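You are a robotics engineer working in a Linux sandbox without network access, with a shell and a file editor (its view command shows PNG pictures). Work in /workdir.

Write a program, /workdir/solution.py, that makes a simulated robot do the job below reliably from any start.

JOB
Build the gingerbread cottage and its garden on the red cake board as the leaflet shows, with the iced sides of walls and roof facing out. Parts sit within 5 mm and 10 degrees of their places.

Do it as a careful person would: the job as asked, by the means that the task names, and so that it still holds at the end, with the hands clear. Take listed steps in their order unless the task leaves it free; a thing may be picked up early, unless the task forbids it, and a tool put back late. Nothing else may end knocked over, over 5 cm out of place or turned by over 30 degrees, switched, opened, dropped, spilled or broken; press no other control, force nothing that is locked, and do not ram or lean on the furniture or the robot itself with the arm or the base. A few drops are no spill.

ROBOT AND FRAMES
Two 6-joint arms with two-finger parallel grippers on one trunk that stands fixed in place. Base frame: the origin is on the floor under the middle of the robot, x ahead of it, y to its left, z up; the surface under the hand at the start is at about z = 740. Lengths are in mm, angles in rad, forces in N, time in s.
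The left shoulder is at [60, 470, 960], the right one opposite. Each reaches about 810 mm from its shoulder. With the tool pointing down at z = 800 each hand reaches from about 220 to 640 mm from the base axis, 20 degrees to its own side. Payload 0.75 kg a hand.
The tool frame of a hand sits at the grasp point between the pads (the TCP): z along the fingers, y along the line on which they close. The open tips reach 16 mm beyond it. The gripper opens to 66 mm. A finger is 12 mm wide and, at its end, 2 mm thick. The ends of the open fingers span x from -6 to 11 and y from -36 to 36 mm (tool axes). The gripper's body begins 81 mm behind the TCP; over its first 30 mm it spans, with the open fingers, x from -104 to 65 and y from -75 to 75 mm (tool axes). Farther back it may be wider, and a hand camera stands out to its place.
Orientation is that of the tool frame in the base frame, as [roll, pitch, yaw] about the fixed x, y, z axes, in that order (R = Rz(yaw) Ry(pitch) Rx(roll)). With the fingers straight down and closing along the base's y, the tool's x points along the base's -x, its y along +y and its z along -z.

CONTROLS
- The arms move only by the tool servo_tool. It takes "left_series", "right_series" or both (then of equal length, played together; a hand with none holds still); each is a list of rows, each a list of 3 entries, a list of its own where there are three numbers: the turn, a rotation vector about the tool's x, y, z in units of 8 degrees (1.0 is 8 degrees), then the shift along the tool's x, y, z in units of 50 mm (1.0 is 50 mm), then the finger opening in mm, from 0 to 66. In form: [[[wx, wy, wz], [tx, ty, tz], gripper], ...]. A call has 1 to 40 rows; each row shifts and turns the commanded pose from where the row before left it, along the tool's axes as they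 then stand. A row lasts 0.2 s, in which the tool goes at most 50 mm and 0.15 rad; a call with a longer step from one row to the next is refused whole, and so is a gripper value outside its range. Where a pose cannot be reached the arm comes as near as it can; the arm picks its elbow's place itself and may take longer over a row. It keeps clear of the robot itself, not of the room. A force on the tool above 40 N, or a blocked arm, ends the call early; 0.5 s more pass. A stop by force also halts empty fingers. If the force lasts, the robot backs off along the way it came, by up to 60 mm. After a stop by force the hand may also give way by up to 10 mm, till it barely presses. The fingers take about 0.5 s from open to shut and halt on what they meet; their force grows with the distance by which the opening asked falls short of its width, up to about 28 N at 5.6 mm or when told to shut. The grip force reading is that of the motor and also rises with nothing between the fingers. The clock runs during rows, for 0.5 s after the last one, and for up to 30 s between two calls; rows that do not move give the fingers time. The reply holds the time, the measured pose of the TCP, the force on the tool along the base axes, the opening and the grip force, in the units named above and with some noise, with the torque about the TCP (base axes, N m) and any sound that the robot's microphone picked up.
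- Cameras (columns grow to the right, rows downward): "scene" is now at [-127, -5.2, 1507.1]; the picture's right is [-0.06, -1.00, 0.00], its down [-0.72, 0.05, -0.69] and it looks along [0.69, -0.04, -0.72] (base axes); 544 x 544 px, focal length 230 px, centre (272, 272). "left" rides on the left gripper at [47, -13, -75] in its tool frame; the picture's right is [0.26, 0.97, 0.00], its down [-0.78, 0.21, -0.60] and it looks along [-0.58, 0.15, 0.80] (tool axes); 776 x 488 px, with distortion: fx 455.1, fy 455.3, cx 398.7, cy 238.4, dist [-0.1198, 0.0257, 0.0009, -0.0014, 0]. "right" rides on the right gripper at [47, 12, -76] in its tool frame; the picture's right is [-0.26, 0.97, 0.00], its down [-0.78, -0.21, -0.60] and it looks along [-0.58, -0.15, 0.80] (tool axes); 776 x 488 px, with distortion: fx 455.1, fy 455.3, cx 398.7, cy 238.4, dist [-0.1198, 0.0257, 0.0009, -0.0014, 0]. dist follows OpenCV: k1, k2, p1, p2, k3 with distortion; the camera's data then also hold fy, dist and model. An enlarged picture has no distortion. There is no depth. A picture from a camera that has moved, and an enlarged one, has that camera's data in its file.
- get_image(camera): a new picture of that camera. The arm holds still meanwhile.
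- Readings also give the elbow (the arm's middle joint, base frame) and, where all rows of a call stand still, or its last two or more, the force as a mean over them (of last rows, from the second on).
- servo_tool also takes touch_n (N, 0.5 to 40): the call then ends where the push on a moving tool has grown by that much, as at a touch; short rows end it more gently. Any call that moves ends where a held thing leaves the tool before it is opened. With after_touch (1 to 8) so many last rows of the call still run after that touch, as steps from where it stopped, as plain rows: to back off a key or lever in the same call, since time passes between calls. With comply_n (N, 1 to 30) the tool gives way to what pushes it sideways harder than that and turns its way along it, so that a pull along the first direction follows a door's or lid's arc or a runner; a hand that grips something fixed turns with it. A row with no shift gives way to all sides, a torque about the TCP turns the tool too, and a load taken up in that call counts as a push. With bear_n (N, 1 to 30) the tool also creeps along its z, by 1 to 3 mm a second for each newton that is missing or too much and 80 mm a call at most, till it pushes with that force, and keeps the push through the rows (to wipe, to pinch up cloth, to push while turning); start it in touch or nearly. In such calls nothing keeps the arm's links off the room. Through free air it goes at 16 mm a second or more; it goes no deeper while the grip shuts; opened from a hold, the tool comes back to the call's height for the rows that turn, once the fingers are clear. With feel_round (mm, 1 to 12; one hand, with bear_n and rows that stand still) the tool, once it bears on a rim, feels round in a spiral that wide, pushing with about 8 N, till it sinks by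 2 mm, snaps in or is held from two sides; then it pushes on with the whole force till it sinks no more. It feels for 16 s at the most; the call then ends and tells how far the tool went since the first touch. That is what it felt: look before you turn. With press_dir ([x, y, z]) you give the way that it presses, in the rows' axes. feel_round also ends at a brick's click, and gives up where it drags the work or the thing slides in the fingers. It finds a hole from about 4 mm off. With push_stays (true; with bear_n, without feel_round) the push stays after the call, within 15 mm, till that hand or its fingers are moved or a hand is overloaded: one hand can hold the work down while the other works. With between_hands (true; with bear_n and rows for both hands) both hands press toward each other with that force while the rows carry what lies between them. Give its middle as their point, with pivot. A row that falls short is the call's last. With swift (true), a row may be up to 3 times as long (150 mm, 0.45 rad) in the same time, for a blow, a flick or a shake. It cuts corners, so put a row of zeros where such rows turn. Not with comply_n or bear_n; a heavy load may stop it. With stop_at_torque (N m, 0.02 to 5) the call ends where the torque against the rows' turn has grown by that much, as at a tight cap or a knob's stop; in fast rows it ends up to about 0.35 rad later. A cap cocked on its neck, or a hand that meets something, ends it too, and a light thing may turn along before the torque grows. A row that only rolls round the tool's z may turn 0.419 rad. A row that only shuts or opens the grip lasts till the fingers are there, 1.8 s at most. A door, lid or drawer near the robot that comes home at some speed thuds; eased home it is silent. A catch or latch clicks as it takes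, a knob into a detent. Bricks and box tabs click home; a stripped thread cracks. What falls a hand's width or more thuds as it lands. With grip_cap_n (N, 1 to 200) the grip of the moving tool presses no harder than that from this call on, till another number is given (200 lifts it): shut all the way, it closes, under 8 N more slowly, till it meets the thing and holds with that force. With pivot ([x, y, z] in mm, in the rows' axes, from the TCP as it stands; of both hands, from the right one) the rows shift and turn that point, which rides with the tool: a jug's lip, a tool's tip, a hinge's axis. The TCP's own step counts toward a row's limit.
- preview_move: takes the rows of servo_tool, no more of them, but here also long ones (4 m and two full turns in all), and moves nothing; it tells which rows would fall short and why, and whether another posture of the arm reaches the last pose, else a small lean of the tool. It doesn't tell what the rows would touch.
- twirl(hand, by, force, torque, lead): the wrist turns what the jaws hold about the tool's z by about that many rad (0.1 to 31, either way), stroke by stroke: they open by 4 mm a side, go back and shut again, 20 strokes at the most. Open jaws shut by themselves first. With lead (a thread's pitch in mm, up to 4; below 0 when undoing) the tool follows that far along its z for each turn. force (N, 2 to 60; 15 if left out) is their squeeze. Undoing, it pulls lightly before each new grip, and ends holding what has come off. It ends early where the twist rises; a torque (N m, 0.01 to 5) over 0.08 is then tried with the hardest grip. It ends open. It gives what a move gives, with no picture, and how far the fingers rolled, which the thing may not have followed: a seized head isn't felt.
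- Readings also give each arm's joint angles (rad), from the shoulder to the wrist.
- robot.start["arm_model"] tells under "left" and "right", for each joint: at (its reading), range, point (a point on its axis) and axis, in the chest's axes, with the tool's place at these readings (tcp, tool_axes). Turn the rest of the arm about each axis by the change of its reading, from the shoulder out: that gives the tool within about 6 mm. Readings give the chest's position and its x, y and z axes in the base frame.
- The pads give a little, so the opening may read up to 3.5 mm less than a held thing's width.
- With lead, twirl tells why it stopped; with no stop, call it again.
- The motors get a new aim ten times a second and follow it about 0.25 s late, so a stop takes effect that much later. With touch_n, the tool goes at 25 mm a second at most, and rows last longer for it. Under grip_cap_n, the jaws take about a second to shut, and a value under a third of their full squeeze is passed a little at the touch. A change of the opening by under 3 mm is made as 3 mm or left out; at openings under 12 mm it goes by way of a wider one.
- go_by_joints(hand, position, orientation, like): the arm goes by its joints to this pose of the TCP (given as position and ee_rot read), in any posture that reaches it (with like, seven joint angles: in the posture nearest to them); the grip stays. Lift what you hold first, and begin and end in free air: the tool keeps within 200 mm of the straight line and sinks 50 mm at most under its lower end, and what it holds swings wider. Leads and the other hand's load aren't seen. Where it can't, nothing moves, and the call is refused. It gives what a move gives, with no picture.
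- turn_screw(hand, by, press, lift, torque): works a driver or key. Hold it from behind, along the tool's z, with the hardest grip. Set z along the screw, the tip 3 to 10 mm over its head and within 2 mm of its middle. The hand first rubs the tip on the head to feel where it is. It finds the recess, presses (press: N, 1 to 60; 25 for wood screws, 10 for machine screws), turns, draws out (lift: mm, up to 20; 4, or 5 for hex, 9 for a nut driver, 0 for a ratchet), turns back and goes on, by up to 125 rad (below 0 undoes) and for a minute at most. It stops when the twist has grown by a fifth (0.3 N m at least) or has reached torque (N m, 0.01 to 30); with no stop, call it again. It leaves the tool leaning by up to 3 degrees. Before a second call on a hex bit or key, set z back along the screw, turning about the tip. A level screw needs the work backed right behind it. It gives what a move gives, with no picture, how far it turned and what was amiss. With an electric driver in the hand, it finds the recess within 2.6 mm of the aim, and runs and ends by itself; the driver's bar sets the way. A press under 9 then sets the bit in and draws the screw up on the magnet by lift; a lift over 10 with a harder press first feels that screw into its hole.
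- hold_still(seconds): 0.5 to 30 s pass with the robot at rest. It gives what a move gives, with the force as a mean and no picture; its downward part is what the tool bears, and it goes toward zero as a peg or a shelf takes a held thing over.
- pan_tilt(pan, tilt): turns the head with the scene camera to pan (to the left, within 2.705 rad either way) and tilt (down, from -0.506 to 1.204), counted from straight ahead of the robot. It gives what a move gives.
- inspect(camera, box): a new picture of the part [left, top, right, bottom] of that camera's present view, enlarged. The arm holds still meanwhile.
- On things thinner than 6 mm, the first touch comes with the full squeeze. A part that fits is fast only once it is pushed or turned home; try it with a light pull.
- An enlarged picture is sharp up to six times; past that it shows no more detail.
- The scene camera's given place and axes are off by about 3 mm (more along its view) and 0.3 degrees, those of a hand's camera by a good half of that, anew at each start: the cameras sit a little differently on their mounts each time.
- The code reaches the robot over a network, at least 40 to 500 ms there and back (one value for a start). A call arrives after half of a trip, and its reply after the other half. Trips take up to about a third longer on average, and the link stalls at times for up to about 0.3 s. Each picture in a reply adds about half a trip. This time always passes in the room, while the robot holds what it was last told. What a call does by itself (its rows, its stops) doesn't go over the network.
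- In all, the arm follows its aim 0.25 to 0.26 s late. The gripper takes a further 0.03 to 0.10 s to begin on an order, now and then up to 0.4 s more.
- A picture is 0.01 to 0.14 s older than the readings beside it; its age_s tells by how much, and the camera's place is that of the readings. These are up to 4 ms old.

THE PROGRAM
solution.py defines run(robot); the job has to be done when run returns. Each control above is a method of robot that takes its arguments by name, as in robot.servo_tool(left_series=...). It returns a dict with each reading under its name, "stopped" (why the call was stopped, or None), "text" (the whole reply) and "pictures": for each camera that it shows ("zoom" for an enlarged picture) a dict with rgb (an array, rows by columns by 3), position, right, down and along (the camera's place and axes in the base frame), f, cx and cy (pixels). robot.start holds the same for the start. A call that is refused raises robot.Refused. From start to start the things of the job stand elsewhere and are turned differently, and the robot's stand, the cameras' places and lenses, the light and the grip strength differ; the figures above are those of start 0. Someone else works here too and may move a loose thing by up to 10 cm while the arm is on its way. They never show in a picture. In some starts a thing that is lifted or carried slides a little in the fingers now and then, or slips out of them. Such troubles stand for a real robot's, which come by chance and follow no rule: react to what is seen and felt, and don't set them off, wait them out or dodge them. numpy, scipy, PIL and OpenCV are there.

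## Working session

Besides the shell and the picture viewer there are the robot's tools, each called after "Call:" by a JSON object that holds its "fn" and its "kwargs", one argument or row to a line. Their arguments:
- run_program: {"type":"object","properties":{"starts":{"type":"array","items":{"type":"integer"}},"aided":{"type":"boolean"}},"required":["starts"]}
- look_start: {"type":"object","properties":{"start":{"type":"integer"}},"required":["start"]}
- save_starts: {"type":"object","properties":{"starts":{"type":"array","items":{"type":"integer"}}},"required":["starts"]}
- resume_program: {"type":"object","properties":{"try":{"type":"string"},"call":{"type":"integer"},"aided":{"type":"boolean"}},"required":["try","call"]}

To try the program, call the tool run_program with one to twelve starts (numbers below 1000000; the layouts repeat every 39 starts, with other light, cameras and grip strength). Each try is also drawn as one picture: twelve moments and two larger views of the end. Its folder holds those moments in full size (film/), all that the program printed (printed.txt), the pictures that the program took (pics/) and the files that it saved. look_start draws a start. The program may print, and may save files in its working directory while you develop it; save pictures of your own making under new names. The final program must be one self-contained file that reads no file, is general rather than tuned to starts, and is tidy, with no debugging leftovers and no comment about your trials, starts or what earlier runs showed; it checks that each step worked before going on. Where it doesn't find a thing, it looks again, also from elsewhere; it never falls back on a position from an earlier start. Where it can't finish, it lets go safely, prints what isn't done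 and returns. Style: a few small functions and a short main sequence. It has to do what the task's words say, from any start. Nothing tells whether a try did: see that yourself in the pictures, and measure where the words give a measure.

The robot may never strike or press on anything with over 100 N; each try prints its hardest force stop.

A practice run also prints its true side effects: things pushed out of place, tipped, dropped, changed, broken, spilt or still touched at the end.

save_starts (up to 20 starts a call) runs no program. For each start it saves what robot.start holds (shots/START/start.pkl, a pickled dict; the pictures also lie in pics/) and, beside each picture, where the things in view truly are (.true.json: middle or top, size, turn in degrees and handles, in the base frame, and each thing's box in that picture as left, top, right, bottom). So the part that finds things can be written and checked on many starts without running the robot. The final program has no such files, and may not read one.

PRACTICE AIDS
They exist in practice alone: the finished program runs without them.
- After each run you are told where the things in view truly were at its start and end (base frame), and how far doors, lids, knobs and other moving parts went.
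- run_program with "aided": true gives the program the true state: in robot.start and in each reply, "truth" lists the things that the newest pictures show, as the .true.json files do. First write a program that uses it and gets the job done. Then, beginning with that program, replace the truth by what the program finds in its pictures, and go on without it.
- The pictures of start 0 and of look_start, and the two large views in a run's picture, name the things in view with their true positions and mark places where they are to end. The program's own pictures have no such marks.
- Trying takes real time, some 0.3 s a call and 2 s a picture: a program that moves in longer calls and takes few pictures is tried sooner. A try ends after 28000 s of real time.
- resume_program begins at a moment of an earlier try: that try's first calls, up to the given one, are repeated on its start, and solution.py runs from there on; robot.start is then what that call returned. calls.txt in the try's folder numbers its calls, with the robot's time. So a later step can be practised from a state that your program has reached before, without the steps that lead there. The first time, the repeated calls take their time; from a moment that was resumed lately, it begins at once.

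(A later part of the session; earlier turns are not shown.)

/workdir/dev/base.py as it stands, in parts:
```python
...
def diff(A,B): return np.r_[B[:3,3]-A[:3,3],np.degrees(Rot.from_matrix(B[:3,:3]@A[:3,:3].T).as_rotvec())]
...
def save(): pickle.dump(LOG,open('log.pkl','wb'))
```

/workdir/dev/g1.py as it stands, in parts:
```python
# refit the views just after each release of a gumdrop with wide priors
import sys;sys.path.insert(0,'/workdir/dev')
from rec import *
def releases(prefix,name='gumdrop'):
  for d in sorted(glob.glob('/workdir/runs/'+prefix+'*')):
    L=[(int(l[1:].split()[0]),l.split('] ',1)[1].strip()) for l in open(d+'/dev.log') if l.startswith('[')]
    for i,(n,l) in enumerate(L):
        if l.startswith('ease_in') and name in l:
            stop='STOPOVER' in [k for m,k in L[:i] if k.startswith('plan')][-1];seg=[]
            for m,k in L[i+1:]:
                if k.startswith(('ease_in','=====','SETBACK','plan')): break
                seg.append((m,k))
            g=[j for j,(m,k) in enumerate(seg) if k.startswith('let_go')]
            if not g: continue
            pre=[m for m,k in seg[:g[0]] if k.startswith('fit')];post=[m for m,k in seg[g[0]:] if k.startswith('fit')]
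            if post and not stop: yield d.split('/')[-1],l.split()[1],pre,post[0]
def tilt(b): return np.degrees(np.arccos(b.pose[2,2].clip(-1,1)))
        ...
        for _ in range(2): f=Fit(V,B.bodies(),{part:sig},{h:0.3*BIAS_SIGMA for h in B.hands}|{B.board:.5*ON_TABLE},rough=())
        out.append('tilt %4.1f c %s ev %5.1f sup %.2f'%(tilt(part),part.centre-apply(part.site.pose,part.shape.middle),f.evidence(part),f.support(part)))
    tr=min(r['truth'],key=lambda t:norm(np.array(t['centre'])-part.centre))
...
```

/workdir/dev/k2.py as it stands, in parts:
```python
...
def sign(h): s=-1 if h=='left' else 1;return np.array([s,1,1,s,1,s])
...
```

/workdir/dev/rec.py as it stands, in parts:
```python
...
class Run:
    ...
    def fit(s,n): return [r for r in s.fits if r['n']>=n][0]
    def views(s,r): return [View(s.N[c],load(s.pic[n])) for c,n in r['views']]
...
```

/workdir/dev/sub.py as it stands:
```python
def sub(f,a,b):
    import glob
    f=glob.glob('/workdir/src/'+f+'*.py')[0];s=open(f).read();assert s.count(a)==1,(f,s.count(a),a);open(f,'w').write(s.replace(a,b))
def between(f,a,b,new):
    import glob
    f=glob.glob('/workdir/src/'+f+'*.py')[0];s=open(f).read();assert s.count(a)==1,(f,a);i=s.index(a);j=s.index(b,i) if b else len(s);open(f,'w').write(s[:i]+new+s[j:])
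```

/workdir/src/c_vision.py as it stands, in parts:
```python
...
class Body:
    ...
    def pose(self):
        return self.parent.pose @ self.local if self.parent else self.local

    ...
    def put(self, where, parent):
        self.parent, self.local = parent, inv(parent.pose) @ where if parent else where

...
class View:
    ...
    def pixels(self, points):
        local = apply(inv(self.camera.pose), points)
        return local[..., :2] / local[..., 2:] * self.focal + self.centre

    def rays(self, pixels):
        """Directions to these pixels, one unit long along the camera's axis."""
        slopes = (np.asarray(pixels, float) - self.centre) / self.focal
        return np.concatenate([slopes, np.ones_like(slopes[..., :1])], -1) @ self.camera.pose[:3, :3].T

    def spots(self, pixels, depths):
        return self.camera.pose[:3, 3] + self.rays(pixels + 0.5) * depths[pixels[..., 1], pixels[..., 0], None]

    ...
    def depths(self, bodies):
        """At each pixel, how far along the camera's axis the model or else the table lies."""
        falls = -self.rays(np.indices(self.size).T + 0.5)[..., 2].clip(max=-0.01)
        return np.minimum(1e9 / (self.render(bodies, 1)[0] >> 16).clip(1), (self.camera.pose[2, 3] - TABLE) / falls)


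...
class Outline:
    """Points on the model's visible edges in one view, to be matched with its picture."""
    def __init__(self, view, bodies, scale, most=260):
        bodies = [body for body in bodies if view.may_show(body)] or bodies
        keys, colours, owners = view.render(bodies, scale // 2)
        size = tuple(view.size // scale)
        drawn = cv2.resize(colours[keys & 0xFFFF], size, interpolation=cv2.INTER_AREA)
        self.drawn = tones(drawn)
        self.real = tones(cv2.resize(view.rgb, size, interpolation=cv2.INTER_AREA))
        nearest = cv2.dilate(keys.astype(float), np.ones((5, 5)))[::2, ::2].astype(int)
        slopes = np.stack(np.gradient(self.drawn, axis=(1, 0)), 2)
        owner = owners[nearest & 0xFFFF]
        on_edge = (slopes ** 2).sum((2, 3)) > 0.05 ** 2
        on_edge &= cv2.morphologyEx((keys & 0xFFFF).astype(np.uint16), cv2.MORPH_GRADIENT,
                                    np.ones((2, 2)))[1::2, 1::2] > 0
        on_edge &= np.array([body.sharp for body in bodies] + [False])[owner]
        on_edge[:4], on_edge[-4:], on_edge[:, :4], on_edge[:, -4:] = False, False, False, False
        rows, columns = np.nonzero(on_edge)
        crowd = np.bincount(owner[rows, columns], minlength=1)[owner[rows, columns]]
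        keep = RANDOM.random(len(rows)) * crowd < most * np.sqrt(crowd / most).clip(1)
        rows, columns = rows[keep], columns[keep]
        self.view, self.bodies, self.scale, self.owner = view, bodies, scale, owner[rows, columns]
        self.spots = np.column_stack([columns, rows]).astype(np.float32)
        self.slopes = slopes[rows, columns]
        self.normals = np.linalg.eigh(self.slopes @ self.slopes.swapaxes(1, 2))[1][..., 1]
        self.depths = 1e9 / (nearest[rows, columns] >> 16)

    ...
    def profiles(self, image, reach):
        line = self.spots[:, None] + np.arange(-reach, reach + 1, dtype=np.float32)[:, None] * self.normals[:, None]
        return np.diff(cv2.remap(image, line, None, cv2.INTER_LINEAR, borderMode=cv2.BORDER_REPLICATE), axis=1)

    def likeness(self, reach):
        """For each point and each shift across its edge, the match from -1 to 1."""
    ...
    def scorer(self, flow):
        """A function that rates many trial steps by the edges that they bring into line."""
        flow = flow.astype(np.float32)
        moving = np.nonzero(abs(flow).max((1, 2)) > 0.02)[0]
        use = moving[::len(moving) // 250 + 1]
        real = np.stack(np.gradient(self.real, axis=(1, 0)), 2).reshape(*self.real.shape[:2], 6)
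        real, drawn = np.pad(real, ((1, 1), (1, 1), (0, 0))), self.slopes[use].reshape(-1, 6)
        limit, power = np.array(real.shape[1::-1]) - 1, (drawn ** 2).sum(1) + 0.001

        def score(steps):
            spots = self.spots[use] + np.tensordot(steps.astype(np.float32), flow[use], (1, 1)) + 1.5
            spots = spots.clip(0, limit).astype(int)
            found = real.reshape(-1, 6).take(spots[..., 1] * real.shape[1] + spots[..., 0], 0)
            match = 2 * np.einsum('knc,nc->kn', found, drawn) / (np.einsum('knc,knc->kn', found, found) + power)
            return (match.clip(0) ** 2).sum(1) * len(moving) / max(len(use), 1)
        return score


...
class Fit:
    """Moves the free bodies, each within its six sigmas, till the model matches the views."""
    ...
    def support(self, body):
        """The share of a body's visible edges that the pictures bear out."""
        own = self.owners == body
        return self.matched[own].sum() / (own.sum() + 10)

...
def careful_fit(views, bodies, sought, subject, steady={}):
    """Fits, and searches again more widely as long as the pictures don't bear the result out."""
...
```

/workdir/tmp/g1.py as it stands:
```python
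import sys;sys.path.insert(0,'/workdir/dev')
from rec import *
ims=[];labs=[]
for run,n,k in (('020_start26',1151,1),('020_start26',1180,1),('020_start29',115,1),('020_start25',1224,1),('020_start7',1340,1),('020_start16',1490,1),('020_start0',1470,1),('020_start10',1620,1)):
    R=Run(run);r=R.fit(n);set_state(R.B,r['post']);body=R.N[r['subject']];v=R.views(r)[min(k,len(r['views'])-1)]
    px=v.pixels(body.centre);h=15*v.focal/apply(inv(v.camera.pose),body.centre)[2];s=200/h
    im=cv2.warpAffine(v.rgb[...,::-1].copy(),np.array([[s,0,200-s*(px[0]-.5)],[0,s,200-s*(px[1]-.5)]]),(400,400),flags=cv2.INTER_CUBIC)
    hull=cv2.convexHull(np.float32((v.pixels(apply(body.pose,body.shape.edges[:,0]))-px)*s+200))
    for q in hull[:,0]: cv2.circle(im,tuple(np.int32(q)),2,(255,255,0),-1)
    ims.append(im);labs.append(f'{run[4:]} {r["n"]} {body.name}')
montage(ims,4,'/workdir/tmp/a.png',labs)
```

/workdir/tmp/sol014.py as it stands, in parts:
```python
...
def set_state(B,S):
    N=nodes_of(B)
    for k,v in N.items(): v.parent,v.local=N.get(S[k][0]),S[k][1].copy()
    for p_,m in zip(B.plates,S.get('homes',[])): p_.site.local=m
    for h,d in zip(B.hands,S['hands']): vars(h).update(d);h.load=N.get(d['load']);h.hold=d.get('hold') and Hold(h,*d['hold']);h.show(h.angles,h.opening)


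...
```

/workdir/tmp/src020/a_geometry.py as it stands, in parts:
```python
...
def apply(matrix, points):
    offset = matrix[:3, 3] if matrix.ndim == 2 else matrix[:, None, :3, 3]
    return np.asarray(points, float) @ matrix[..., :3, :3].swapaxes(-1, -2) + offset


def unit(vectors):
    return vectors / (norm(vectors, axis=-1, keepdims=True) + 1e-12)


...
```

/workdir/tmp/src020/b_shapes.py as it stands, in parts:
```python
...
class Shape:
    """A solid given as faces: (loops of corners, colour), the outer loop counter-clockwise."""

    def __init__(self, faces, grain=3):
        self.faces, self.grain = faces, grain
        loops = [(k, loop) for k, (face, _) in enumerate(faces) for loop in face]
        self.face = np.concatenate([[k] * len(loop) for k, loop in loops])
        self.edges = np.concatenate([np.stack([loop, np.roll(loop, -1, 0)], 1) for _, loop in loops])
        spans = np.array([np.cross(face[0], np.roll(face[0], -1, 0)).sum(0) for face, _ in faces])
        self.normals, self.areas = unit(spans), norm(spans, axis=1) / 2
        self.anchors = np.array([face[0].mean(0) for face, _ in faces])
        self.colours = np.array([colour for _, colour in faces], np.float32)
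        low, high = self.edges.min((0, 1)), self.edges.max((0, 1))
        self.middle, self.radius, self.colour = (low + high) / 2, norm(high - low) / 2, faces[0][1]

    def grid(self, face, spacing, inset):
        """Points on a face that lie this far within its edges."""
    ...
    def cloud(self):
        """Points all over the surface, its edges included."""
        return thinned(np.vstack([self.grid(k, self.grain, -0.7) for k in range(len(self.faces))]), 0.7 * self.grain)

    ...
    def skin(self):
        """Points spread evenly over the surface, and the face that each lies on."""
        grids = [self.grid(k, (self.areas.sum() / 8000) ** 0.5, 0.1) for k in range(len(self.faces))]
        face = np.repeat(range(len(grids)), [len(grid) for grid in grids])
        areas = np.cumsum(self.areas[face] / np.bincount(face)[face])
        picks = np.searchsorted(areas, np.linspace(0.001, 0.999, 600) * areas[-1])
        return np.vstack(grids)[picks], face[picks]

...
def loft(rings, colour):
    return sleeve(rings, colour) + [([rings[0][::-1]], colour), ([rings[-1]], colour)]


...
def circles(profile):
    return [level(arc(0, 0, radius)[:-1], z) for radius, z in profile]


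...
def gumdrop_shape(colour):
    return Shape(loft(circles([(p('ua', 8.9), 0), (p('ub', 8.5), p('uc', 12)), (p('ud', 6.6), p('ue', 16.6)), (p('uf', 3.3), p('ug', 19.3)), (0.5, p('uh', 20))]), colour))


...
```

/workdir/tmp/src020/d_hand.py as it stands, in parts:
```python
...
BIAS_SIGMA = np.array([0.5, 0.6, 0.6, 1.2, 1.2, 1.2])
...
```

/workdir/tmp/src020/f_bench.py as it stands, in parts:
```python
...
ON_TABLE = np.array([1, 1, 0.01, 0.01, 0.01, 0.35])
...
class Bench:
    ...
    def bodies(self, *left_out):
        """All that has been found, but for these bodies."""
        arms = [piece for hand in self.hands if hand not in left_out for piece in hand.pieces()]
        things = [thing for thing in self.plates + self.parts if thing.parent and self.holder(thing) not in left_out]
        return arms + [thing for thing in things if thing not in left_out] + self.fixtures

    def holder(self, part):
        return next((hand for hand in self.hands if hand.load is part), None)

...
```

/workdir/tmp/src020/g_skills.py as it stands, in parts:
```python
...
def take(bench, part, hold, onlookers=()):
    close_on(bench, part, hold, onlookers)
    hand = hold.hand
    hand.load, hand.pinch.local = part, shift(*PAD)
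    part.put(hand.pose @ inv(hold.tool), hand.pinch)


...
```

```bash
cd /workdir && cat > tmp/ed.py <<'E'
import sys;sys.path.insert(0,'/workdir/dev')
from sub import *
sub('b','''    """A solid given as faces: (loops of corners, colour), the outer loop counter-clockwise."""

    def __init__(self, faces, grain=3):
        self.faces, self.grain = faces, grain
''','''    """A solid given as faces: (loops of corners, colour), the outer loop counter-clockwise.

    The grain is the spacing of its cloud. The cues weigh the three tones by which its edges are found.
    """

    def __init__(self, faces, grain=3, cues=(1, 1, 1)):
        self.faces, self.grain, self.cues = faces, grain, cues
''')
sub('b',"(0.5, p('uh', 20))]), colour))","(0.5, p('uh', 20))]), colour), cues=(p('cue0', 0), p('cue1', 0), 1))")
sub('c','''        slopes = np.stack(np.gradient(self.drawn, axis=(1, 0)), 2)
        owner = owners[nearest & 0xFFFF]
''','''        owner = owners[nearest & 0xFFFF]
        cues = np.float32([body.shape.cues for body in bodies])[owner][:, :, None]
        slopes = np.stack(np.gradient(self.drawn, axis=(1, 0)), 2) * cues
''')
sub('c','''        self.slopes = slopes[rows, columns]
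''','''        self.slopes, self.cues = slopes[rows, columns], cues[rows, columns]
''')
sub('c','''        return np.diff(cv2.remap(image, line, None, cv2.INTER_LINEAR, borderMode=cv2.BORDER_REPLICATE), axis=1)
''','''        along = cv2.remap(image, line, None, cv2.INTER_LINEAR, borderMode=cv2.BORDER_REPLICATE)
        return np.diff(along, axis=1) * self.cues
''')
sub('c','''        limit, power = np.array(real.shape[1::-1]) - 1, (drawn ** 2).sum(1) + 0.001
''','''        limit, power = np.array(real.shape[1::-1]) - 1, (drawn ** 2).sum(1) + 0.001
        cues = np.tile(self.cues[use, 0], 2)
''')
sub('c','''            found = real.reshape(-1, 6).take(spots[..., 1] * real.shape[1] + spots[..., 0], 0)
''','''            found = real.reshape(-1, 6).take(spots[..., 1] * real.shape[1] + spots[..., 0], 0) * cues
''')
E
python tmp/ed.py && timeout 570 python dev/g1.py 020
```

```text
020_start0 purple 1314 tilt  3.2 c [0.1 0.7 0.7] ev 101.2 sup 0.90 | tilt  2.9 c [0.3 0.6 0.7] ev 112.6 sup 0.91 true 
020_start0 purple 1375 tilt  3.5 c [ 0.6 -0.2  0.1] ev  90.5 sup 0.95 | tilt  1.6 c [ 0.6 -0.1  0.2] ev  91.9 sup 0.95 true 0
020_start0 yellow 1532 tilt  8.3 c [-0.7  0.2  0.6] ev 112.0 sup 0.96 | tilt  7.8 c [-0.6  0.3  0.6] ev 111.4 sup 0.96 true 
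020_start0 yellow 1584 tilt  2.2 c [-0.1  0.   0.6] ev 117.8 sup 0.95 | tilt  1.6 c [-0.1  0.   0.6] ev 122.5 sup 0.95 true 
020_start10 purple 1297 tilt 11.0 c [ 1.  -0.5  2.7] ev 109.4 sup 0.93 | tilt 11.1 c [ 1.  -0.5  2.8] ev 112.8 sup 0.93 true 14
020_start10 purple 1358 tilt 12.5 c [ 0.8 -0.5  2. ] ev 127.7 sup 0.93 | tilt 12.8 c [ 0.8 -0.5  2.1] ev 129.8 sup 0.93 true 
020_start10 yellow 1593 tilt  5.6 c [-0.2  0.6  1. ] ev  84.6 sup 0.95 | tilt  5.1 c [-0.2  0.7  0.9] ev  86.8 sup 0.94 true 
020_start10 yellow 1651 tilt  3.1 c [-0.1 -0.7  0.2] ev 127.9 sup 0.95 | tilt  3.3 c [-0.1 -0.7  0.1] ev 122.8 sup 0.95 true 
020_start16 purple 1302 tilt  0.4 c [ 0.1  0.8 -0.1] ev  98.2 sup 0.96 | tilt  0.6 c [0.1 0.7 0. ] ev  99.2 sup 0.96 true 
020_start16 purple 1389 tilt 24.6 c [ 0.2 -0.2  4.1] ev  88.6 sup 0.94 | tilt 23.0 c [ 0.2 -0.2  4.2] ev  88.3 sup 0.93 true 
020_start16 purple 1474 tilt 17.3 c [ 0.1 -0.7  2.9] ev 108.4 sup 0.85 | tilt 17.6 c [ 0.2 -0.9  3. ] ev 107.6 sup 0.86 true 30
020_start16 yellow 1530 tilt  2.0 c [-0.2 -0.2  0.5] ev  85.9 sup 0.91 | tilt  2.8 c [-0.1 -0.1  0.5] ev  82.3 sup 0.89 true 
020_start16 yellow 1589 tilt  9.4 c [-0.   0.5  0.7] ev 116.2 sup 0.94 | tilt 11.0 c [0.  0.6 0.6] ev 115.7 sup 0.94 true 
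020_start24 purple 1488 tilt  3.9 c [-0.4  0.5  0.4] ev 119.6 sup 0.92 | tilt  4.2 c [-0.5  0.6  0.4] ev 119.8 sup 0.91 true 0
020_start24 purple 1546 tilt  3.4 c [0.1 0.7 0.5] ev  86.7 sup 0.94 | tilt  3.2 c [0.1 0.7 0.5] ev  86.5 sup 0.94 true 
020_start24 yellow 1650 tilt  3.6 c [-0.3 -0.6  0.5] ev 117.5 sup 0.96 | tilt  3.5 c [-0.2 -0.5  0.5] ev 113.2 sup 0.96 true 
020_start24 yellow 1713 tilt  2.9 c [-0.3 -0.5  0.4] ev 119.9 sup 0.97 | tilt  2.3 c [-0.3 -0.6  0.5] ev 124.2 sup 0.97 true 
020_start25 purple 1276 tilt  9.0 c [ 1.2 -0.7  2.6] ev  81.8 sup 0.95 | tilt 14.7 c [ 1.3 -0.8  2.6] ev  89.6 sup 0.95 true 27
020_start25 purple 1350 tilt  4.9 c [ 0.5  0.3 -0.5] ev  85.3 sup 0.95 | tilt  3.9 c [ 0.6  0.2 -0.4] ev  83.8 sup 0.95 true 
020_start25 yellow 1464 tilt  5.9 c [0.2 0.6 0.3] ev 115.7 sup 0.95 | tilt  6.4 c [0.3 0.7 0.3] ev 118.6 sup 0.95 true 
020_start25 yellow 1512 tilt 10.6 c [-0.4 -0.6  0.1] ev 121.9 sup 0.96 | tilt  9.1 c [-0.5 -0.5 -0.1] ev 113.1 sup 0.96 true 
020_start26 purple 1261 tilt 11.7 c [-0.1 -0.4  3.7] ev  67.6 sup 0.86 | tilt 11.7 c [ 0.5 -0.1  3.8] ev  70.3 sup 0.88 true 27
020_start26 purple 1322 tilt  5.6 c [-0.3 -0.9  0.8] ev 113.6 sup 0.96 | tilt  5.3 c [-0.2 -1.   0.6] ev 110.6 sup 0.96 true 
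020_start26 yellow 1441 tilt  5.8 c [-0.7  0.3  0.7] ev 122.8 sup 0.95 | tilt  3.8 c [-0.8  0.3  0.7] ev 115.8 sup 0.95 true 
020_start26 yellow 1489 tilt  2.6 c [0.8 0.2 0.6] ev 116.1 sup 0.96 | tilt  1.9 c [0.7 0.  0.5] ev 117.4 sup 0.96 true 
020_start29 purple 185 tilt  6.2 c [ -74.3 -336.1   -0.1] ev  91.4 sup 0.93 | tilt  0.3 c [-0. -0.  0.] ev   0.0 sup 0.00 true 
020_start29 purple 1727 tilt  9.1 c [0.5 0.8 7.5] ev  30.8 sup 0.62 | tilt  8.8 c [0.4 0.7 7.4] ev  27.6 sup 0.61 true 
020_start29 purple 2019 tilt  1.9 c [ 0.   0.3 -0. ] ev 100.3 sup 0.96 | tilt  0.4 c [ 0.1  0.3 -0.1] ev 101.4 sup 0.96 true 0
020_start29 yellow 2151 tilt  5.5 c [0.  0.8 0.2] ev  78.4 sup 0.93 | tilt  4.9 c [-0.3  0.4  0.2] ev  79.8 sup 0.93 true 
020_start29 yellow 2204 tilt  2.9 c [-0.2  0.8  0.2] ev 106.3 sup 0.92 | tilt  2.8 c [-0.4  0.8  0.2] ev 104.9 sup 0.95 true 
020_start3 purple 1284 tilt  1.8 c [ 0.5  0.5 -0.2] ev 105.3 sup 0.95 | tilt  1.9 c [ 0.4  0.5 -0.1] ev 103.1 sup 0.95 true 0
020_start34 purple 387 tilt 10.1 c [ -79.5 -400.9   -2.4] ev  45.5 sup 0.91 | tilt  0.1 c [ 0. -0.  0.] ev   0.0 sup 0.00 true 
020_start34 purple 1640 tilt  3.8 c [0.3 0.9 0.6] ev 110.0 sup 0.96 | tilt  3.1 c [0.2 0.8 0.6] ev 111.5 sup 0.96 true 0
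020_start34 purple 1718 tilt  4.2 c [0.7 0.7 0.5] ev  87.8 sup 0.95 | tilt  4.4 c [0.6 0.6 0.6] ev  88.0 sup 0.96 true 
020_start34 yellow 1879 tilt  7.7 c [0.  0.8 0.4] ev 114.5 sup 0.96 | tilt  7.4 c [0.2 0.9 0.3] ev 122.3 sup 0.96 true 
020_start34 yellow 1931 tilt  3.7 c [-0.8 -0.1  1.2] ev 118.2 sup 0.94 | tilt  3.0 c [-0.9 -0.1  1.2] ev 120.4 sup 0.94 true 
020_start5 purple 1287 tilt  2.0 c [0.9 0.2 0.2] ev  92.2 sup 0.96 | tilt  2.0 c [0.9 0.3 0.1] ev  90.5 sup 0.96 true 0
020_start5 purple 1725 tilt 10.1 c [ 2.6 -0.9 -0.2] ev  36.4 sup 0.65 | tilt 12.3 c [ 1.3 -0.4  0.9] ev  55.1 sup 0.74 true 76
020_start5 yellow 1866 tilt  2.7 c [-0.1 -0.1  0.4] ev 114.9 sup 0.96 | tilt  2.8 c [-0.  -0.1  0.5] ev 114.5 sup 0.96 true 
020_start5 yellow 1945 tilt  1.7 c [0.3 0.5 0.9] ev 139.4 sup 0.97 | tilt  3.0 c [0.3 0.3 0.9] ev 146.4 sup 0.96 true 0
020_start7 purple 1379 tilt  4.5 c [0.1 1.1 0.3] ev 128.5 sup 0.96 | tilt  4.6 c [0.1 1.  0.3] ev 124.9 sup 0.95 true 0
020_start7 purple 1457 tilt  4.3 c [-0.9  0.2  0.5] ev  78.5 sup 0.92 | tilt  4.2 c [-0.8  0.3  0.5] ev  81.7 sup 0.93 true 
020_start7 yellow 1584 tilt  9.3 c [-0.5  0.6  0.9] ev 106.9 sup 0.96 | tilt  9.9 c [-0.4  0.6  0.9] ev 115.3 sup 0.96 true 
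020_start7 yellow 1637 tilt  2.3 c [0.7 0.4 0.8] ev 128.8 sup 0.97 | tilt  2.9 c [0.6 0.3 0.8] ev 127.7 sup 0.97 true 
```

```bash
cd /workdir && cat > dev/g2.py <<'E'
# residuals of the gumdrop outline against height, for seated gumdrops
import sys;sys.path.insert(0,'/workdir/dev')
from g1 import *
BAD={('020_start10',1297),('020_start10',1358),('020_start16',1389),('020_start16',1474),('020_start25',1276),('020_start26',1261),('020_start29',185),('020_start29',1727),('020_start34',387),('020_start5',1725)}
R=None;out=[]
for run,col,pre,n in releases('020'):
    if (run,n) in BAD: continue
    if not R or not R.dir.endswith(run): R=Run(run)
    r=R.fit(n);B=R.B;part=R.N[r['subject']];set_state(B,r['post']);V=R.views(r);part.put(part.site.pose,B.board)
    f=Fit(V,B.bodies(),{part:(1,1,.01,.01,.01,.01)},{h:0.3*BIAS_SIGMA for h in B.hands}|{B.board:.5*ON_TABLE},rough=())
    for v in V:
        o=Outline(v,B.bodies(),2);own=np.array([b is part for b in o.bodies])[o.owner]
        if own.sum()<20: continue
        c=o.likeness(5);pk=c[:,1:-1].argmax(1)+1;i=np.arange(len(c));a,m,b=c[i,pk-1],c[i,pk],c[i,pk+1];s=pk-5+((b-a)/(2*(2*m-a-b).clip(.02))).clip(-1,1)
        px=(o.spots+.5)*2;pts=v.camera.pose[:3,3]+v.rays(px)*o.depths[:,None];loc=apply(inv(part.pose),pts)
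        # the model vertex nearest to the ray gives the height of the contour
        cl=apply(part.pose,part.shape.skin[0]);rays=unit(v.rays(px));d=norm(np.cross(cl[None]-v.camera.pose[:3,3],rays[:,None]),axis=2)
        zc=np.array([part.shape.skin[0][np.argsort(x)[:2],2].mean() for x in d])
        outw=np.sign(((px-v.pixels(part.centre))*o.normals).sum(1));mm=s*outw*2*o.depths/v.focal
        k=own&(m>.7);out+=list(zip(zc[k],mm[k],[col=='purple']*k.sum(),[v.camera is B.eye]*k.sum()))
out=np.array(out);np.save('/workdir/tmp/g2.npy',out)
for pu in(1,0):
  for eye in(0,1):
    print('purple' if pu else 'yellow','eye' if eye else 'hand',' '.join('%d:%.2f(%d)'%(z,np.median(out[k,1]),k.sum()) for z in range(0,21,2) if (k:=(abs(out[:,0]-z)<1)&(out[:,2]==pu)&(out[:,3]==eye)).sum()>10))
E
timeout 570 python dev/g2.py
```

```text
purple hand 0:-0.45(17) 2:-0.37(158) 4:-0.32(187) 6:-0.20(223) 8:-0.07(259) 10:-0.08(373) 12:-0.02(381) 14:0.04(329) 16:0.05(276) 18:-0.01(161) 20:-0.06(40)
purple eye 2:-0.17(67) 4:-0.15(73) 6:-0.05(84) 8:0.02(70) 10:0.00(74) 12:0.01(124) 14:0.10(131) 16:0.08(131) 18:0.10(24)
yellow hand 0:-0.34(26) 2:-0.42(257) 4:-0.32(299) 6:-0.23(345) 8:-0.10(319) 10:-0.06(513) 12:-0.01(577) 14:0.09(538) 16:0.09(431) 18:0.10(247) 20:0.19(46)
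yellow eye 0:-0.30(29) 2:-0.24(121) 4:-0.21(161) 6:-0.13(155) 8:-0.01(136) 10:0.00(151) 12:0.06(218) 14:0.13(230) 16:0.07(265) 18:0.04(85)
```

```bash
cd /workdir && cat > tmp/ed.py <<'E'
import sys;sys.path.insert(0,'/workdir/dev')
from sub import *
between('b','def gumdrop_shape','\n\nACROSS','''def gumdrop_shape(colour):
    """Gumdrops are glossy and often in shadow, so only their hue tells where their edges are."""
    profile = [(8.1, 0), (8.7, 0.8), (8.5, 12.3), (6.6, 16.8), (3.3, 19.4), (0.5, 20.1)]
    return Shape(loft(circles(profile), colour), cues=(0, 0, 1))
''')
E
python tmp/ed.py; cat > dev/g3.py <<'E'
# replays the looks at a held round part from its pick-up on: g3.py RUNPREFIX name wobble [only runs]
import sys;sys.path.insert(0,'/workdir/dev')
from g1 import *
name=sys.argv[2];wob=[float(x) for x in sys.argv[3].split(',')]
for d in sorted(glob.glob('/workdir/runs/'+sys.argv[1]+'*')):
    run=d.split('/')[-1]
    if sys.argv[4:] and run.split('start')[1] not in sys.argv[4:]: continue
    R=Run(run);B=R.B;segs=[];last=None
    for r in R.fits:
        if r.get('what') or not r['subject'] or name not in R.N[r['subject']].name: last=None;continue
        par=r['pre'][r['subject']][0]
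        if 'pinch' in par:
            if last!=r['subject']: segs.append([])
            segs[-1].append(r);last=r['subject']
        else: last=None
    for seg in segs:
        part=R.N[seg[0]['subject']];rows=[];T=[]
        for r in seg:
            set_state(B,r['post']);tr=min(r['truth'],key=lambda t:norm(np.array(t['centre'])-part.centre))
            T.append(tr['tilt'] if norm(np.array(tr['centre'])-part.centre)<16 and name[:4] in tr['name'] else None);rows.append((tilt(part),r['support']))
        if sum(t is not None for t in T)<3: continue
        print(run,part.name,seg[0]['n']);print('  true',*['  - ' if t is None else '%4d'%t for t in T]);print('  was ',*['%4.0f'%t for t,_ in rows],' sup %.2f'%np.mean([s for _,s in rows]))
        for w in wob:
            carry=None;rows=[]
            for r in seg:
                set_state(B,r['pre']);h=B.holder(part)
                if carry is not None: part.put(h.pose@carry,h.pinch)
                V=R.views(r);so={R.N[k]:v for k,v in r['sought'].items()};so[h.pinch]=(2,.3,2,w,max(w,3) if 'loll' in name else w,w)
                f=careful_fit(V,B.bodies(),so,part,{R.N[k]:v for k,v in r['steady'].items()});carry=inv(h.pose)@part.pose;rows.append((tilt(part),f.support(part)))
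            print('  w%.1f'%w,*['%4.0f'%t for t,_ in rows],' sup %.2f min %.2f'%(np.mean([s for _,s in rows]),min(s for _,s in rows)),flush=True)
E
(timeout 570 python dev/g3.py 020 gumdrop 3,1 0 10 16 24 25 > tmp/o1.txt &  timeout 570 python dev/g3.py 020 gumdrop 3,1 26 29 3 34 5 7 > tmp/o2.txt; wait); cat tmp/o1.txt tmp/o2.txt
```

```text
020_start0 purple gumdrop 1204
  true    0   -     5    3    0    1    2    6    8   11   11
  was     6    2    2    3    2    1    6    6    4    2    4  sup 0.45
  w3.0    6    3    5    3    2    2    3    7    7   11   11  sup 0.82 min 0.79
  w1.0    4    3    4    2    1    2    2    6    8   11   11  sup 0.83 min 0.81
020_start0 purple gumdrop 1337
  true    0    8    8    8    8    8    7    3
  was     9    1    1    0    2    2    2    3  sup 0.72
  w3.0    8    0    2    2    2    2    4    6  sup 0.93 min 0.88
  w1.0    4    3    1    1    1    1    2    3  sup 0.93 min 0.87
020_start10 purple gumdrop 1235
  true    0    8   11   14   14   14   14   15   14   16   16
  was     8    5    3    4    3    2    2    2    3    1    1  sup 0.58
  w3.0    4    5    4    5    5    5    4    3    4    7    9  sup 0.80 min 0.73
  w1.0    2    6    8   10    9    8    8    7    6    8    8  sup 0.78 min 0.66
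020_start16 purple gumdrop 1418
  true    1    5    6    7    7    5    3    3    9   20   27
  was     4    2    2    1    4    6    5   18   11    4    2  sup 0.54
  w3.0    3    2    1    3    4    3    3    5   12   24   28  sup 0.78 min 0.68
  w1.0    2    2    2    4    4    3    3    4   12   22   24  sup 0.77 min 0.68
020_start24 purple gumdrop 1422
  true    0    6    5    3    3    2    4    3    7    5    3    6   11
  was     5    2    5    5    4    3    3    6    2    5    7    5    1  sup 0.51
  w3.0    5    4    4    4   10    5    3    6    3    1    3   11   16  sup 0.71 min 0.52
  w1.0    4    3    2    2    7    3    2    4    2    1    2    9   14  sup 0.71 min 0.50
020_start25 purple gumdrop 1201
  true   93  108  111  111  111
  was    77   90   92   91   91  sup 0.60
  w3.0   76   85   90   94   97  sup 0.72 min 0.64
  w1.0   83   98  100  100  101  sup 0.72 min 0.64
020_start25 purple gumdrop 1242
  true   93   15   17   19   20   27   30
  was    77    2    3    2    3    2    3  sup 0.67
  w3.0   88   11   13   15   16   20   19  sup 0.89 min 0.74
  w1.0   87    9   12   14   15   18   17  sup 0.88 min 0.72
020_start26 purple gumdrop 1107
  true   93  102  110  111  113
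  was    82   84   90   90   98  sup 0.77
  w3.0   83   87   92   93   96  sup 0.92 min 0.88
  w1.0   89   97  104  104  107  sup 0.92 min 0.87
020_start26 purple gumdrop 1203
  true   92    4    7    7    9   12   20   22   23   35   36   37   36
  was    89    2    1    4   10   17   15   16   17    1    1    0    0  sup 0.59
  w3.0   90    3    9   11   14   16   21   21   18   27   24   24   24  sup 0.75 min 0.65
  w1.0   90    2    6    6    8   11   19   21   21   34   34   35   34  sup 0.79 min 0.71
020_start29 purple gumdrop 76
  true  154   91   92   92   94
  was   155   92   91   90   95  sup 0.70
  w3.0  157   95   96   95   97  sup 0.95 min 0.93
  w1.0  156   94   95   95   97  sup 0.94 min 0.93
020_start29 purple gumdrop 151
  true   95    6    1    3    4    4    5
  was    89    7    2    2    3    2    5  sup 0.70
  w3.0   91    7    2    3    3    2    2  sup 0.86 min 0.80
  w1.0   89    2    4    5    5    3    4  sup 0.87 min 0.82
020_start29 purple gumdrop 1951
  true    0    1    3    4    2
  was     2    2    1    1    0  sup 0.86
  w3.0    2    0    2    3    2  sup 0.92 min 0.90
  w1.0   11   12   12   12   10  sup 0.81 min 0.77
020_start29 purple gumdrop 1995
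  true    0    2    4    4    1
  was     3    2    0    1    2  sup 0.76
  w3.0    1    1    1    2    4  sup 0.91 min 0.88
  w1.0    1    1    2    1    1  sup 0.90 min 0.85
020_start3 purple gumdrop 1259
  true    0    3    6    6    9
  was     2    4    2    3    3  sup 0.68
  w3.0    2    1    1    0    4  sup 0.92 min 0.89
  w1.0    1    2    5    4    6  sup 0.90 min 0.86
020_start34 purple gumdrop 310
  true   93   94   95   95   99
  was    91   92   90   89   92  sup 0.60
  w3.0   92   95   97   99  105  sup 0.81 min 0.76
  w1.0   91   93   94   94   99  sup 0.78 min 0.71
020_start34 purple gumdrop 358
  true   92    3    1    1    2    3
  was    92    4    1    2    2    1  sup 0.75
  w3.0   93    3    1    2    4    5  sup 0.85 min 0.73
  w1.0   92    3    0    1    2    3  sup 0.85 min 0.71
020_start34 purple gumdrop 1614
  true    0    1    3    6    7
  was     1    3    4    2    3  sup 0.69
  w3.0    1    2    2    3    9  sup 0.90 min 0.86
  w1.0    4    3    4    6    7  sup 0.89 min 0.84
020_start5 purple gumdrop 1263
  true    0    4    5    7    7
  was     5    1    2    2    2  sup 0.58
  w3.0    2    2    2    2    6  sup 0.87 min 0.83
  w1.0    1    4    4    5    5  sup 0.85 min 0.73
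020_start5 purple gumdrop 1313
  true    1    3    3    3
  was     3    2    1    2  sup 0.33
  w3.0    3    1    3    4  sup 0.74 min 0.64
  w1.0    1    2    2    2  sup 0.73 min 0.64
020_start5 purple gumdrop 1329
  true    3    3    3    4    2    1    1    2    4    7    6    6
  was     3    0    2    2    5    5    4    5    7    4    1    1  sup 0.38
  w3.0    2    2    4    6    5    6    4    4    7   11   10    9  sup 0.66 min 0.48
  w1.0    2    2    2    1    0    2    3    4    7   10    9    9  sup 0.68 min 0.56
020_start5 purple gumdrop 1395
  true   29   30   30   29
  was    94   93   92   93  sup 0.49
  w3.0   97   99  103  106  sup 0.53 min 0.47
  w1.0   92   90   90   90  sup 0.45 min 0.39
020_start5 purple gumdrop 1457
  true    0   41   41   41   42
  was   133   92   92   93   91  sup 0.65
  w3.0  133   89   89   88   86  sup 0.54 min 0.41
  w1.0  134   93   92   92   91  sup 0.48 min 0.38
020_start5 purple gumdrop 1509
  true    6   48   43   40   38   24   20    8    2
  was    48    6    3    3    4    5   12    6    3  sup 0.60
  w3.0   49    7    8    9    7    9   10    7    3  sup 0.68 min 0.56
  w1.0   50    2    7   10   12   16   20   30   37  sup 0.57 min 0.53
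020_start5 purple gumdrop 1577
  true    0    4    3    3
  was     6    1    2    4  sup 0.44
  w3.0    4    4    3    3  sup 0.76 min 0.69
  w1.0    3    4    3    3  sup 0.76 min 0.72
020_start5 purple gumdrop 1631
  true   40   -    39   41
  was    92   92   93   89  sup 0.47
  w3.0   93   95  122  120  sup 0.59 min 0.51
  w1.0   92   92   93   92  sup 0.50 min 0.41
020_start5 purple gumdrop 1672
  true    1   85   85   84   84   84   85   86   87   88   87
  was    86    1    2    1    1    4    3    4    1    2    2  sup 0.52
  w3.0   87   23   25   26   27   29   32   32   35   35   35  sup 0.61 min 0.41
  w1.0   87    2    2    4    4    4    4    4    8    9    8  sup 0.49 min 0.40
020_start5 yellow gumdrop 1893
  true    0    4    4    4    3    3    3    3    3    2
  was     5    3    1    1    2    2    2    1    0    2  sup 0.89
  w3.0    3    3    2    3    3    4    3    2    2    3  sup 0.94 min 0.88
  w1.0    3    2    1    2    2    2    2    2    2    2  sup 0.94 min 0.88
020_start7 purple gumdrop 1341
  true    1    6    4    4    4    4    5
  was     6    4    2    4    3    4    1  sup 0.62
  w3.0    5    5    4    5    4    5    7  sup 0.86 min 0.77
  w1.0    2    5    3    4    4    4    6  sup 0.85 min 0.77
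```

```bash
cd /workdir && (timeout 570 python dev/g3.py 020 lollipop 3,1 0 10 16 24 25 > tmp/o1.txt &  timeout 570 python dev/g3.py 020 lollipop 3,1 26 29 3 34 5 7 > tmp/o2.txt; wait); cat tmp/o1.txt tmp/o2.txt; grep -h "===== 1[12]" runs/020*/dev.log
```

```text
020_start0 lollipop 87
  true  104    6    1    2    1    2    1
  was   100    5    2    1    0    1    1  sup 0.67
  w3.0   98    5    2    1    0    1    1  sup 0.67 min 0.49
  w1.0  100    5    2    1    0    1    1  sup 0.67 min 0.49
020_start0 lollipop 960
  true    1    2    1    1    1    1
  was     1    1    0    0    1    1  sup 0.74
  w3.0    1    1    1    0    1    1  sup 0.73 min 0.69
  w1.0    1    1    1    0    2    1  sup 0.74 min 0.69
020_start0 lollipop 1031
  true   81    4    1    1    1    0
  was    80    4    1    0    2    1  sup 0.75
  w3.0   80    4    1    0    2    1  sup 0.76 min 0.66
  w1.0   80    4    1    0    2    0  sup 0.75 min 0.64
020_start10 lollipop 850
  true   81    1    2    2    2    2    3
  was    82    1    1    1    1    2    3  sup 0.84
  w3.0   82    1    1    1    1    2    2  sup 0.83 min 0.81
  w1.0   82    1    1    2    2    2    1  sup 0.83 min 0.81
020_start10 lollipop 922
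  true  101   82   81   80   81
  was   101   82   83   80   80  sup 0.79
  w3.0  100   81   82   80   80  sup 0.78 min 0.67
  w1.0  101   82   82   80   80  sup 0.79 min 0.69
020_start10 lollipop 975
  true   84    5    0    1    2    2    2    2    2    2    1
  was    82    5    0    1    1    1    1    1    1    1    0  sup 0.75
  w3.0   81    4    0    1    1    1    1    1    1    1    1  sup 0.75 min 0.73
  w1.0   82    4    0    1    1    1    1    1    1    2    1  sup 0.76 min 0.74
020_start16 lollipop 1022
  true   81    1    1    1    2    0
  was    79    1    1    1    3    1  sup 0.80
  w3.0   79    1    1    1    3    1  sup 0.80 min 0.75
  w1.0   79    1    1    1    3    1  sup 0.80 min 0.75
020_start16 lollipop 1077
  true   81    2    1    2    2    0
  was    80    3    0    1    3    0  sup 0.68
  w3.0   80    3    1    1    3    1  sup 0.67 min 0.60
  w1.0   80    3    0    1    2    1  sup 0.68 min 0.60
020_start24 lollipop 980
  true    2    3    0    0    1    1    5    1    1    0    5    2    1    1    1    4    1    1    1    1    1
  was     1    3    1    1    1    2    4    2    0    1    4    3    1    0    2    4    0    0    0    2    1  sup 0.75
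  w3.0    1    3    1    2    2    4    4    2    1    1    4    3    1    0    2    4    0    0    1    2    2  sup 0.75 min 0.49
  w1.0    1    3    1    1    1    2    5    2    0    1    4    3    0    0    2    4    0    0    0    2    2  sup 0.74 min 0.47
020_start24 lollipop 1110
  true    4    5    1    1    1    0    0    0    0    1    1    1
  was     5    5    1    0    1    0    1    0    1    0    1    2  sup 0.77
  w3.0    4    5    1    0    0    0    0    0    0    0    1    2  sup 0.77 min 0.67
  w1.0    4    5    1    0    1    0    0    0    0    0    1    2  sup 0.78 min 0.70
020_start24 lollipop 1211
  true   81    3    2    2    3    2    2    2    2    2    2    2    2    2    0    1    1    1    1    1    1    1    1
  was    82    2    0    3    1    2    1    1    0    1    1    1    2    2    1    1    0    0    0    0    2    2    1  sup 0.56
  w3.0   83    2    0    2    0    2    1    1    1    1    1    2    2    2    1    0    2    2    2    3    2    3    2  sup 0.56 min 0.50
  w1.0   83    2    0    0    1    2    1    1    1    0    1    2    2    2    1    0    0    0    0    0    0    1    2  sup 0.55 min 0.52
020_start25 lollipop 968
  true   84    0    1    0
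  was    83    0    0    0  sup 0.79
  w3.0   83    0    0    0  sup 0.80 min 0.73
  w1.0   83    0    0    0  sup 0.79 min 0.74
020_start25 lollipop 1040
  true   81    2    2    1    2    0
  was    79    1    1    1    2    1  sup 0.87
  w3.0   79    2    1    1    2    1  sup 0.87 min 0.82
  w1.0   79    2    1    1    2    0  sup 0.87 min 0.80
020_start26 lollipop 888
  true   81    2    2    3    4    2    3    3    1
  was    78    0    0    1    2    1    1    1    1  sup 0.69
  w3.0   78    0    0    1    2    1    1    2    1  sup 0.69 min 0.66
  w1.0   79    0    0    1    3    1    1    1    1  sup 0.69 min 0.66
020_start26 lollipop 962
  true   79    5    1    0    1    0
  was    75    5    1    0    1    0  sup 0.73
  w3.0   75    5    1    0    1    1  sup 0.73 min 0.69
  w1.0   75    5    1    0    1    0  sup 0.73 min 0.68
020_start29 lollipop 992
  true   81    2    2    1    1    1    1    1    0    1    1    2
  was    80    2    2    2    2    1    0    2    1    0    1    2  sup 0.74
  w3.0   79    2    2    2    3    1    0    2    1    0    1    3  sup 0.73 min 0.67
  w1.0   79    2    2    2    2    0    0    1    1    0    1    2  sup 0.74 min 0.70
020_start29 lollipop 1080
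  true   81   78   80   79   80
  was    84   80   82   80   78  sup 0.72
  w3.0   81   77   79   80   77  sup 0.73 min 0.67
  w1.0   83   78   79   80   77  sup 0.74 min 0.65
020_start29 lollipop 1137
  true   81    1    2    2    1    1    1    3    3    3    1    0    1    1    1    1    1    1    3    3    2    2    2    2    2    2    0    1    0    0    2    1
  was    80    2    1    2    1    1    3    1    1    3    1    1    1    1    0    0    1    2    1    1    1    0    0    1    0    2    2    1    0    0    2    0  sup 0.61
  w3.0   80    2    2    2    1    1    1    1    3    2    0    2    1    1    1    1    0    2    1    1    1    0    1    2    0    1    1    1    0    0    2    1  sup 0.61 min 0.54
  w1.0   80    2    1    2    2    1    1    1    1    2    0    2    0    0    0    1    1    1    3    3    2    1    2    2    2    2    2    1    0    0    2    1  sup 0.61 min 0.52
020_start3 lollipop 921
  true  105   82   81   82   80   81
  was   105   82   80   80   79   80  sup 0.76
  w3.0  105   82   78   79   78   79  sup 0.75 min 0.69
  w1.0  105   82   81   80   78   80  sup 0.76 min 0.69
020_start3 lollipop 1007
  true   81    3    1    0    1    1    0
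  was    82    2    0    1    0    2    2  sup 0.86
  w3.0   81    2    0    1    0    1    2  sup 0.86 min 0.80
  w1.0   82    2    0    1    0    1    1  sup 0.85 min 0.79
020_start3 lollipop 1059
  true   81    2    4    5    6    7    9   10   11   10   11
  was    79    3    1    2    3    4    4    3    2    1    1  sup 0.74
  w3.0   79    2    4    5    6    7    9   10   11   10   11  sup 0.78 min 0.74
  w1.0   78    2    4    5    6    7    9   10   11   10   11  sup 0.78 min 0.74
020_start34 lollipop 244
  true  102    4    2    3    4    4    5
  was   100    2    1    0    1    0    0  sup 0.71
  w3.0  100    3    1    0    1    0    0  sup 0.72 min 0.61
  w1.0  100    2    2    0    1    0    1  sup 0.72 min 0.61
020_start34 lollipop 1345
  true    5    0    0    0    1    0
  was     5    0    0    0    1    1  sup 0.71
  w3.0    5    0    0    0    1    1  sup 0.71 min 0.66
  w1.0    5    0    0    0    1    1  sup 0.70 min 0.63
020_start34 lollipop 1414
  true  100    3    0    0    0    0    0    1    1    2    1    0    1    1    1    1    1    2    1
  was    99    3    0    0    0    0    0    0    0    2    1    0    0    0    0    0    0    2    1  sup 0.71
  w3.0   98    3    0    0    0    0    0    0    0    2    1    0    1    0    1    1    0    2    1  sup 0.72 min 0.69
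  w1.0   99    3    0    0    0    0    0    0    0    2    1    1    1    1    1    0    0    2    1  sup 0.71 min 0.69
020_start5 lollipop 975
  true   81    3    1    2    2    1
  was    76    4    1    1    2    2  sup 0.70
  w3.0   77    4    1    1    2    1  sup 0.70 min 0.68
  w1.0   77    4    1    1    2    1  sup 0.70 min 0.68
020_start5 lollipop 1040
  true   81   83   81   81   82
  was    80   83   80   80   82  sup 0.59
  w3.0   79   83   79   81   82  sup 0.60 min 0.58
  w1.0   81   84   80   81   81  sup 0.58 min 0.55
020_start5 lollipop 1097
  true   81    2    1    1    1    1
  was    80    3    0    0    2    0  sup 0.67
  w3.0   80    3    0    0    2    0  sup 0.68 min 0.58
  w1.0   80    3    0    0    2    0  sup 0.68 min 0.58
020_start7 lollipop 97
  true    1    1    1    2    2    2    2    2
  was     0    2    5    1    1    1    2    4  sup 0.71
  w3.0    0    2    5    2    1    1    1    3  sup 0.71 min 0.64
  w1.0    0    2    0    3    3    2    2    4  sup 0.74 min 0.67
020_start7 lollipop 996
  true   81    1    0    1    4    5    5    5    5    4    1    3    3    2    2    4    3    3    3    1    1    0    1    1    0    0    1    1
  was    80    0    1    4    4    3    1    1    2    4    2    1    1    1    2    1    0    1    2    1    1    2    2    2    0    2    2    2  sup 0.74
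  w3.0   80    1    1    3    2    1    1    1    3    4    1    1    1    3    3    0    0    2    3    1    2    0    1    1    1    0    1    1  sup 0.74 min 0.67
  w1.0   80    1    2    2    1    1    1    1    3    4    1    1    1    1    1    1    1    1    2    1    1    1    1    1    1    0    2    1  sup 0.74 min 0.69
020_start7 lollipop 1166
  true    3    2    1    1    1    1    1    1    2    2
  was     3    1    0    0    0    1    0    0    1    2  sup 0.86
  w3.0    3    1    0    0    0    1    0    0    2    2  sup 0.86 min 0.78
  w1.0    3    1    0    0    0    0    1    0    2    2  sup 0.86 min 0.78
[125 262s] ===== 11 lollipop 81s [  34.8 -335.8    0.5   -0.7    0.    -6.5]
[995 1599s] ===== 11 lollipop 83s [-1.  -0.9  0.1 -0.5  0.4 -0.5]
[1062 1696s] ===== 12 lollipop 98s [-1.2 -0.2 -0.3 -0.4  0.9  0.6]
[889 1236s] ===== 11 lollipop 76s [ 0.5  0.6  0.5 -2.1  2.2 -1.6]
[1023 1393s] ===== 12 lollipop 157s [-0.2 -0.1 -0.3 -0.1 -1.6 -3.2]
[1056 1417s] ===== 11 lollipop 78s [-2.1  0.1  0.5 -2.5 -1.7  8.8]
[1117 1503s] ===== 12 lollipop 86s [-1.4 -0.5  0.5 -0.3  0.7  5.8]
[1173 2068s] ===== 11 lollipop 335s [-1.1 -0.1 -0.2 -0.2  1.6 -1.6]
[1312 2271s] ===== 12 lollipop 204s [-1.3 -0.3  0.1  0.8  0.9 -7.5]
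[1006 1546s] ===== 11 lollipop 104s [ 0.5 -1.4 -0.2  3.3  3.9  4.3]
[1072 1620s] ===== 12 lollipop 75s [-1.3 -0.   0.2 -0.3  0.2  5.9]
[933 1376s] ===== 11 lollipop 88s [-0.9  0.2  0.2  0.5 -0.5  9. ]
[993 1456s] ===== 12 lollipop 80s [ 0.2 -0.1 -0.3  0.2 -0.5 -7.5]
[1062 1903s] ===== 11 lollipop 148s [-1.3 -0.4 -0.  -0.8  0.7 -6.4]
[1281 2229s] ===== 12 lollipop 326s [-1.3 -0.2 -0.1  0.9 -0.4 -8.2]
[1040 1620s] ===== 11 lollipop 206s [-1.3  0.1  0.2 -0.4  0.9 -6. ]
[1124 1734s] ===== 12 lollipop 114s [-0.2 -6.3 -2.   5.1  1.1 -9.5]
[289 523s] ===== 11 lollipop 358s [  34.8 -343.5    1.3    4.1    1.4   -5.7]
[1378 2214s] ===== 11 lollipop 92s [-1.  -0.7  0.2 -0.6  1.  -3.4]
[1489 2336s] ===== 12 lollipop 121s [-1.1  0.4  0.   0.5  0.2  7.2]
[1007 1730s] ===== 11 lollipop 95s [ 0.2 -0.5  0.2  0.  -1.7  7.3]
[1130 1931s] ===== 12 lollipop 200s [-0.4 -0.1  0.4 -0.7  0.1 -1.5]
[140 279s] ===== 12 lollipop 75s [  39.6 -144.     0.     3.     4.7    1.4]
[1147 1577s] ===== 11 lollipop 165s [-1.   0.1 -0.1 -0.1  1.8 -1.1]
[1223 1664s] ===== 12 lollipop 87s [-1.2 -0.2  1.  -0.1  0.3 -3.4]
```

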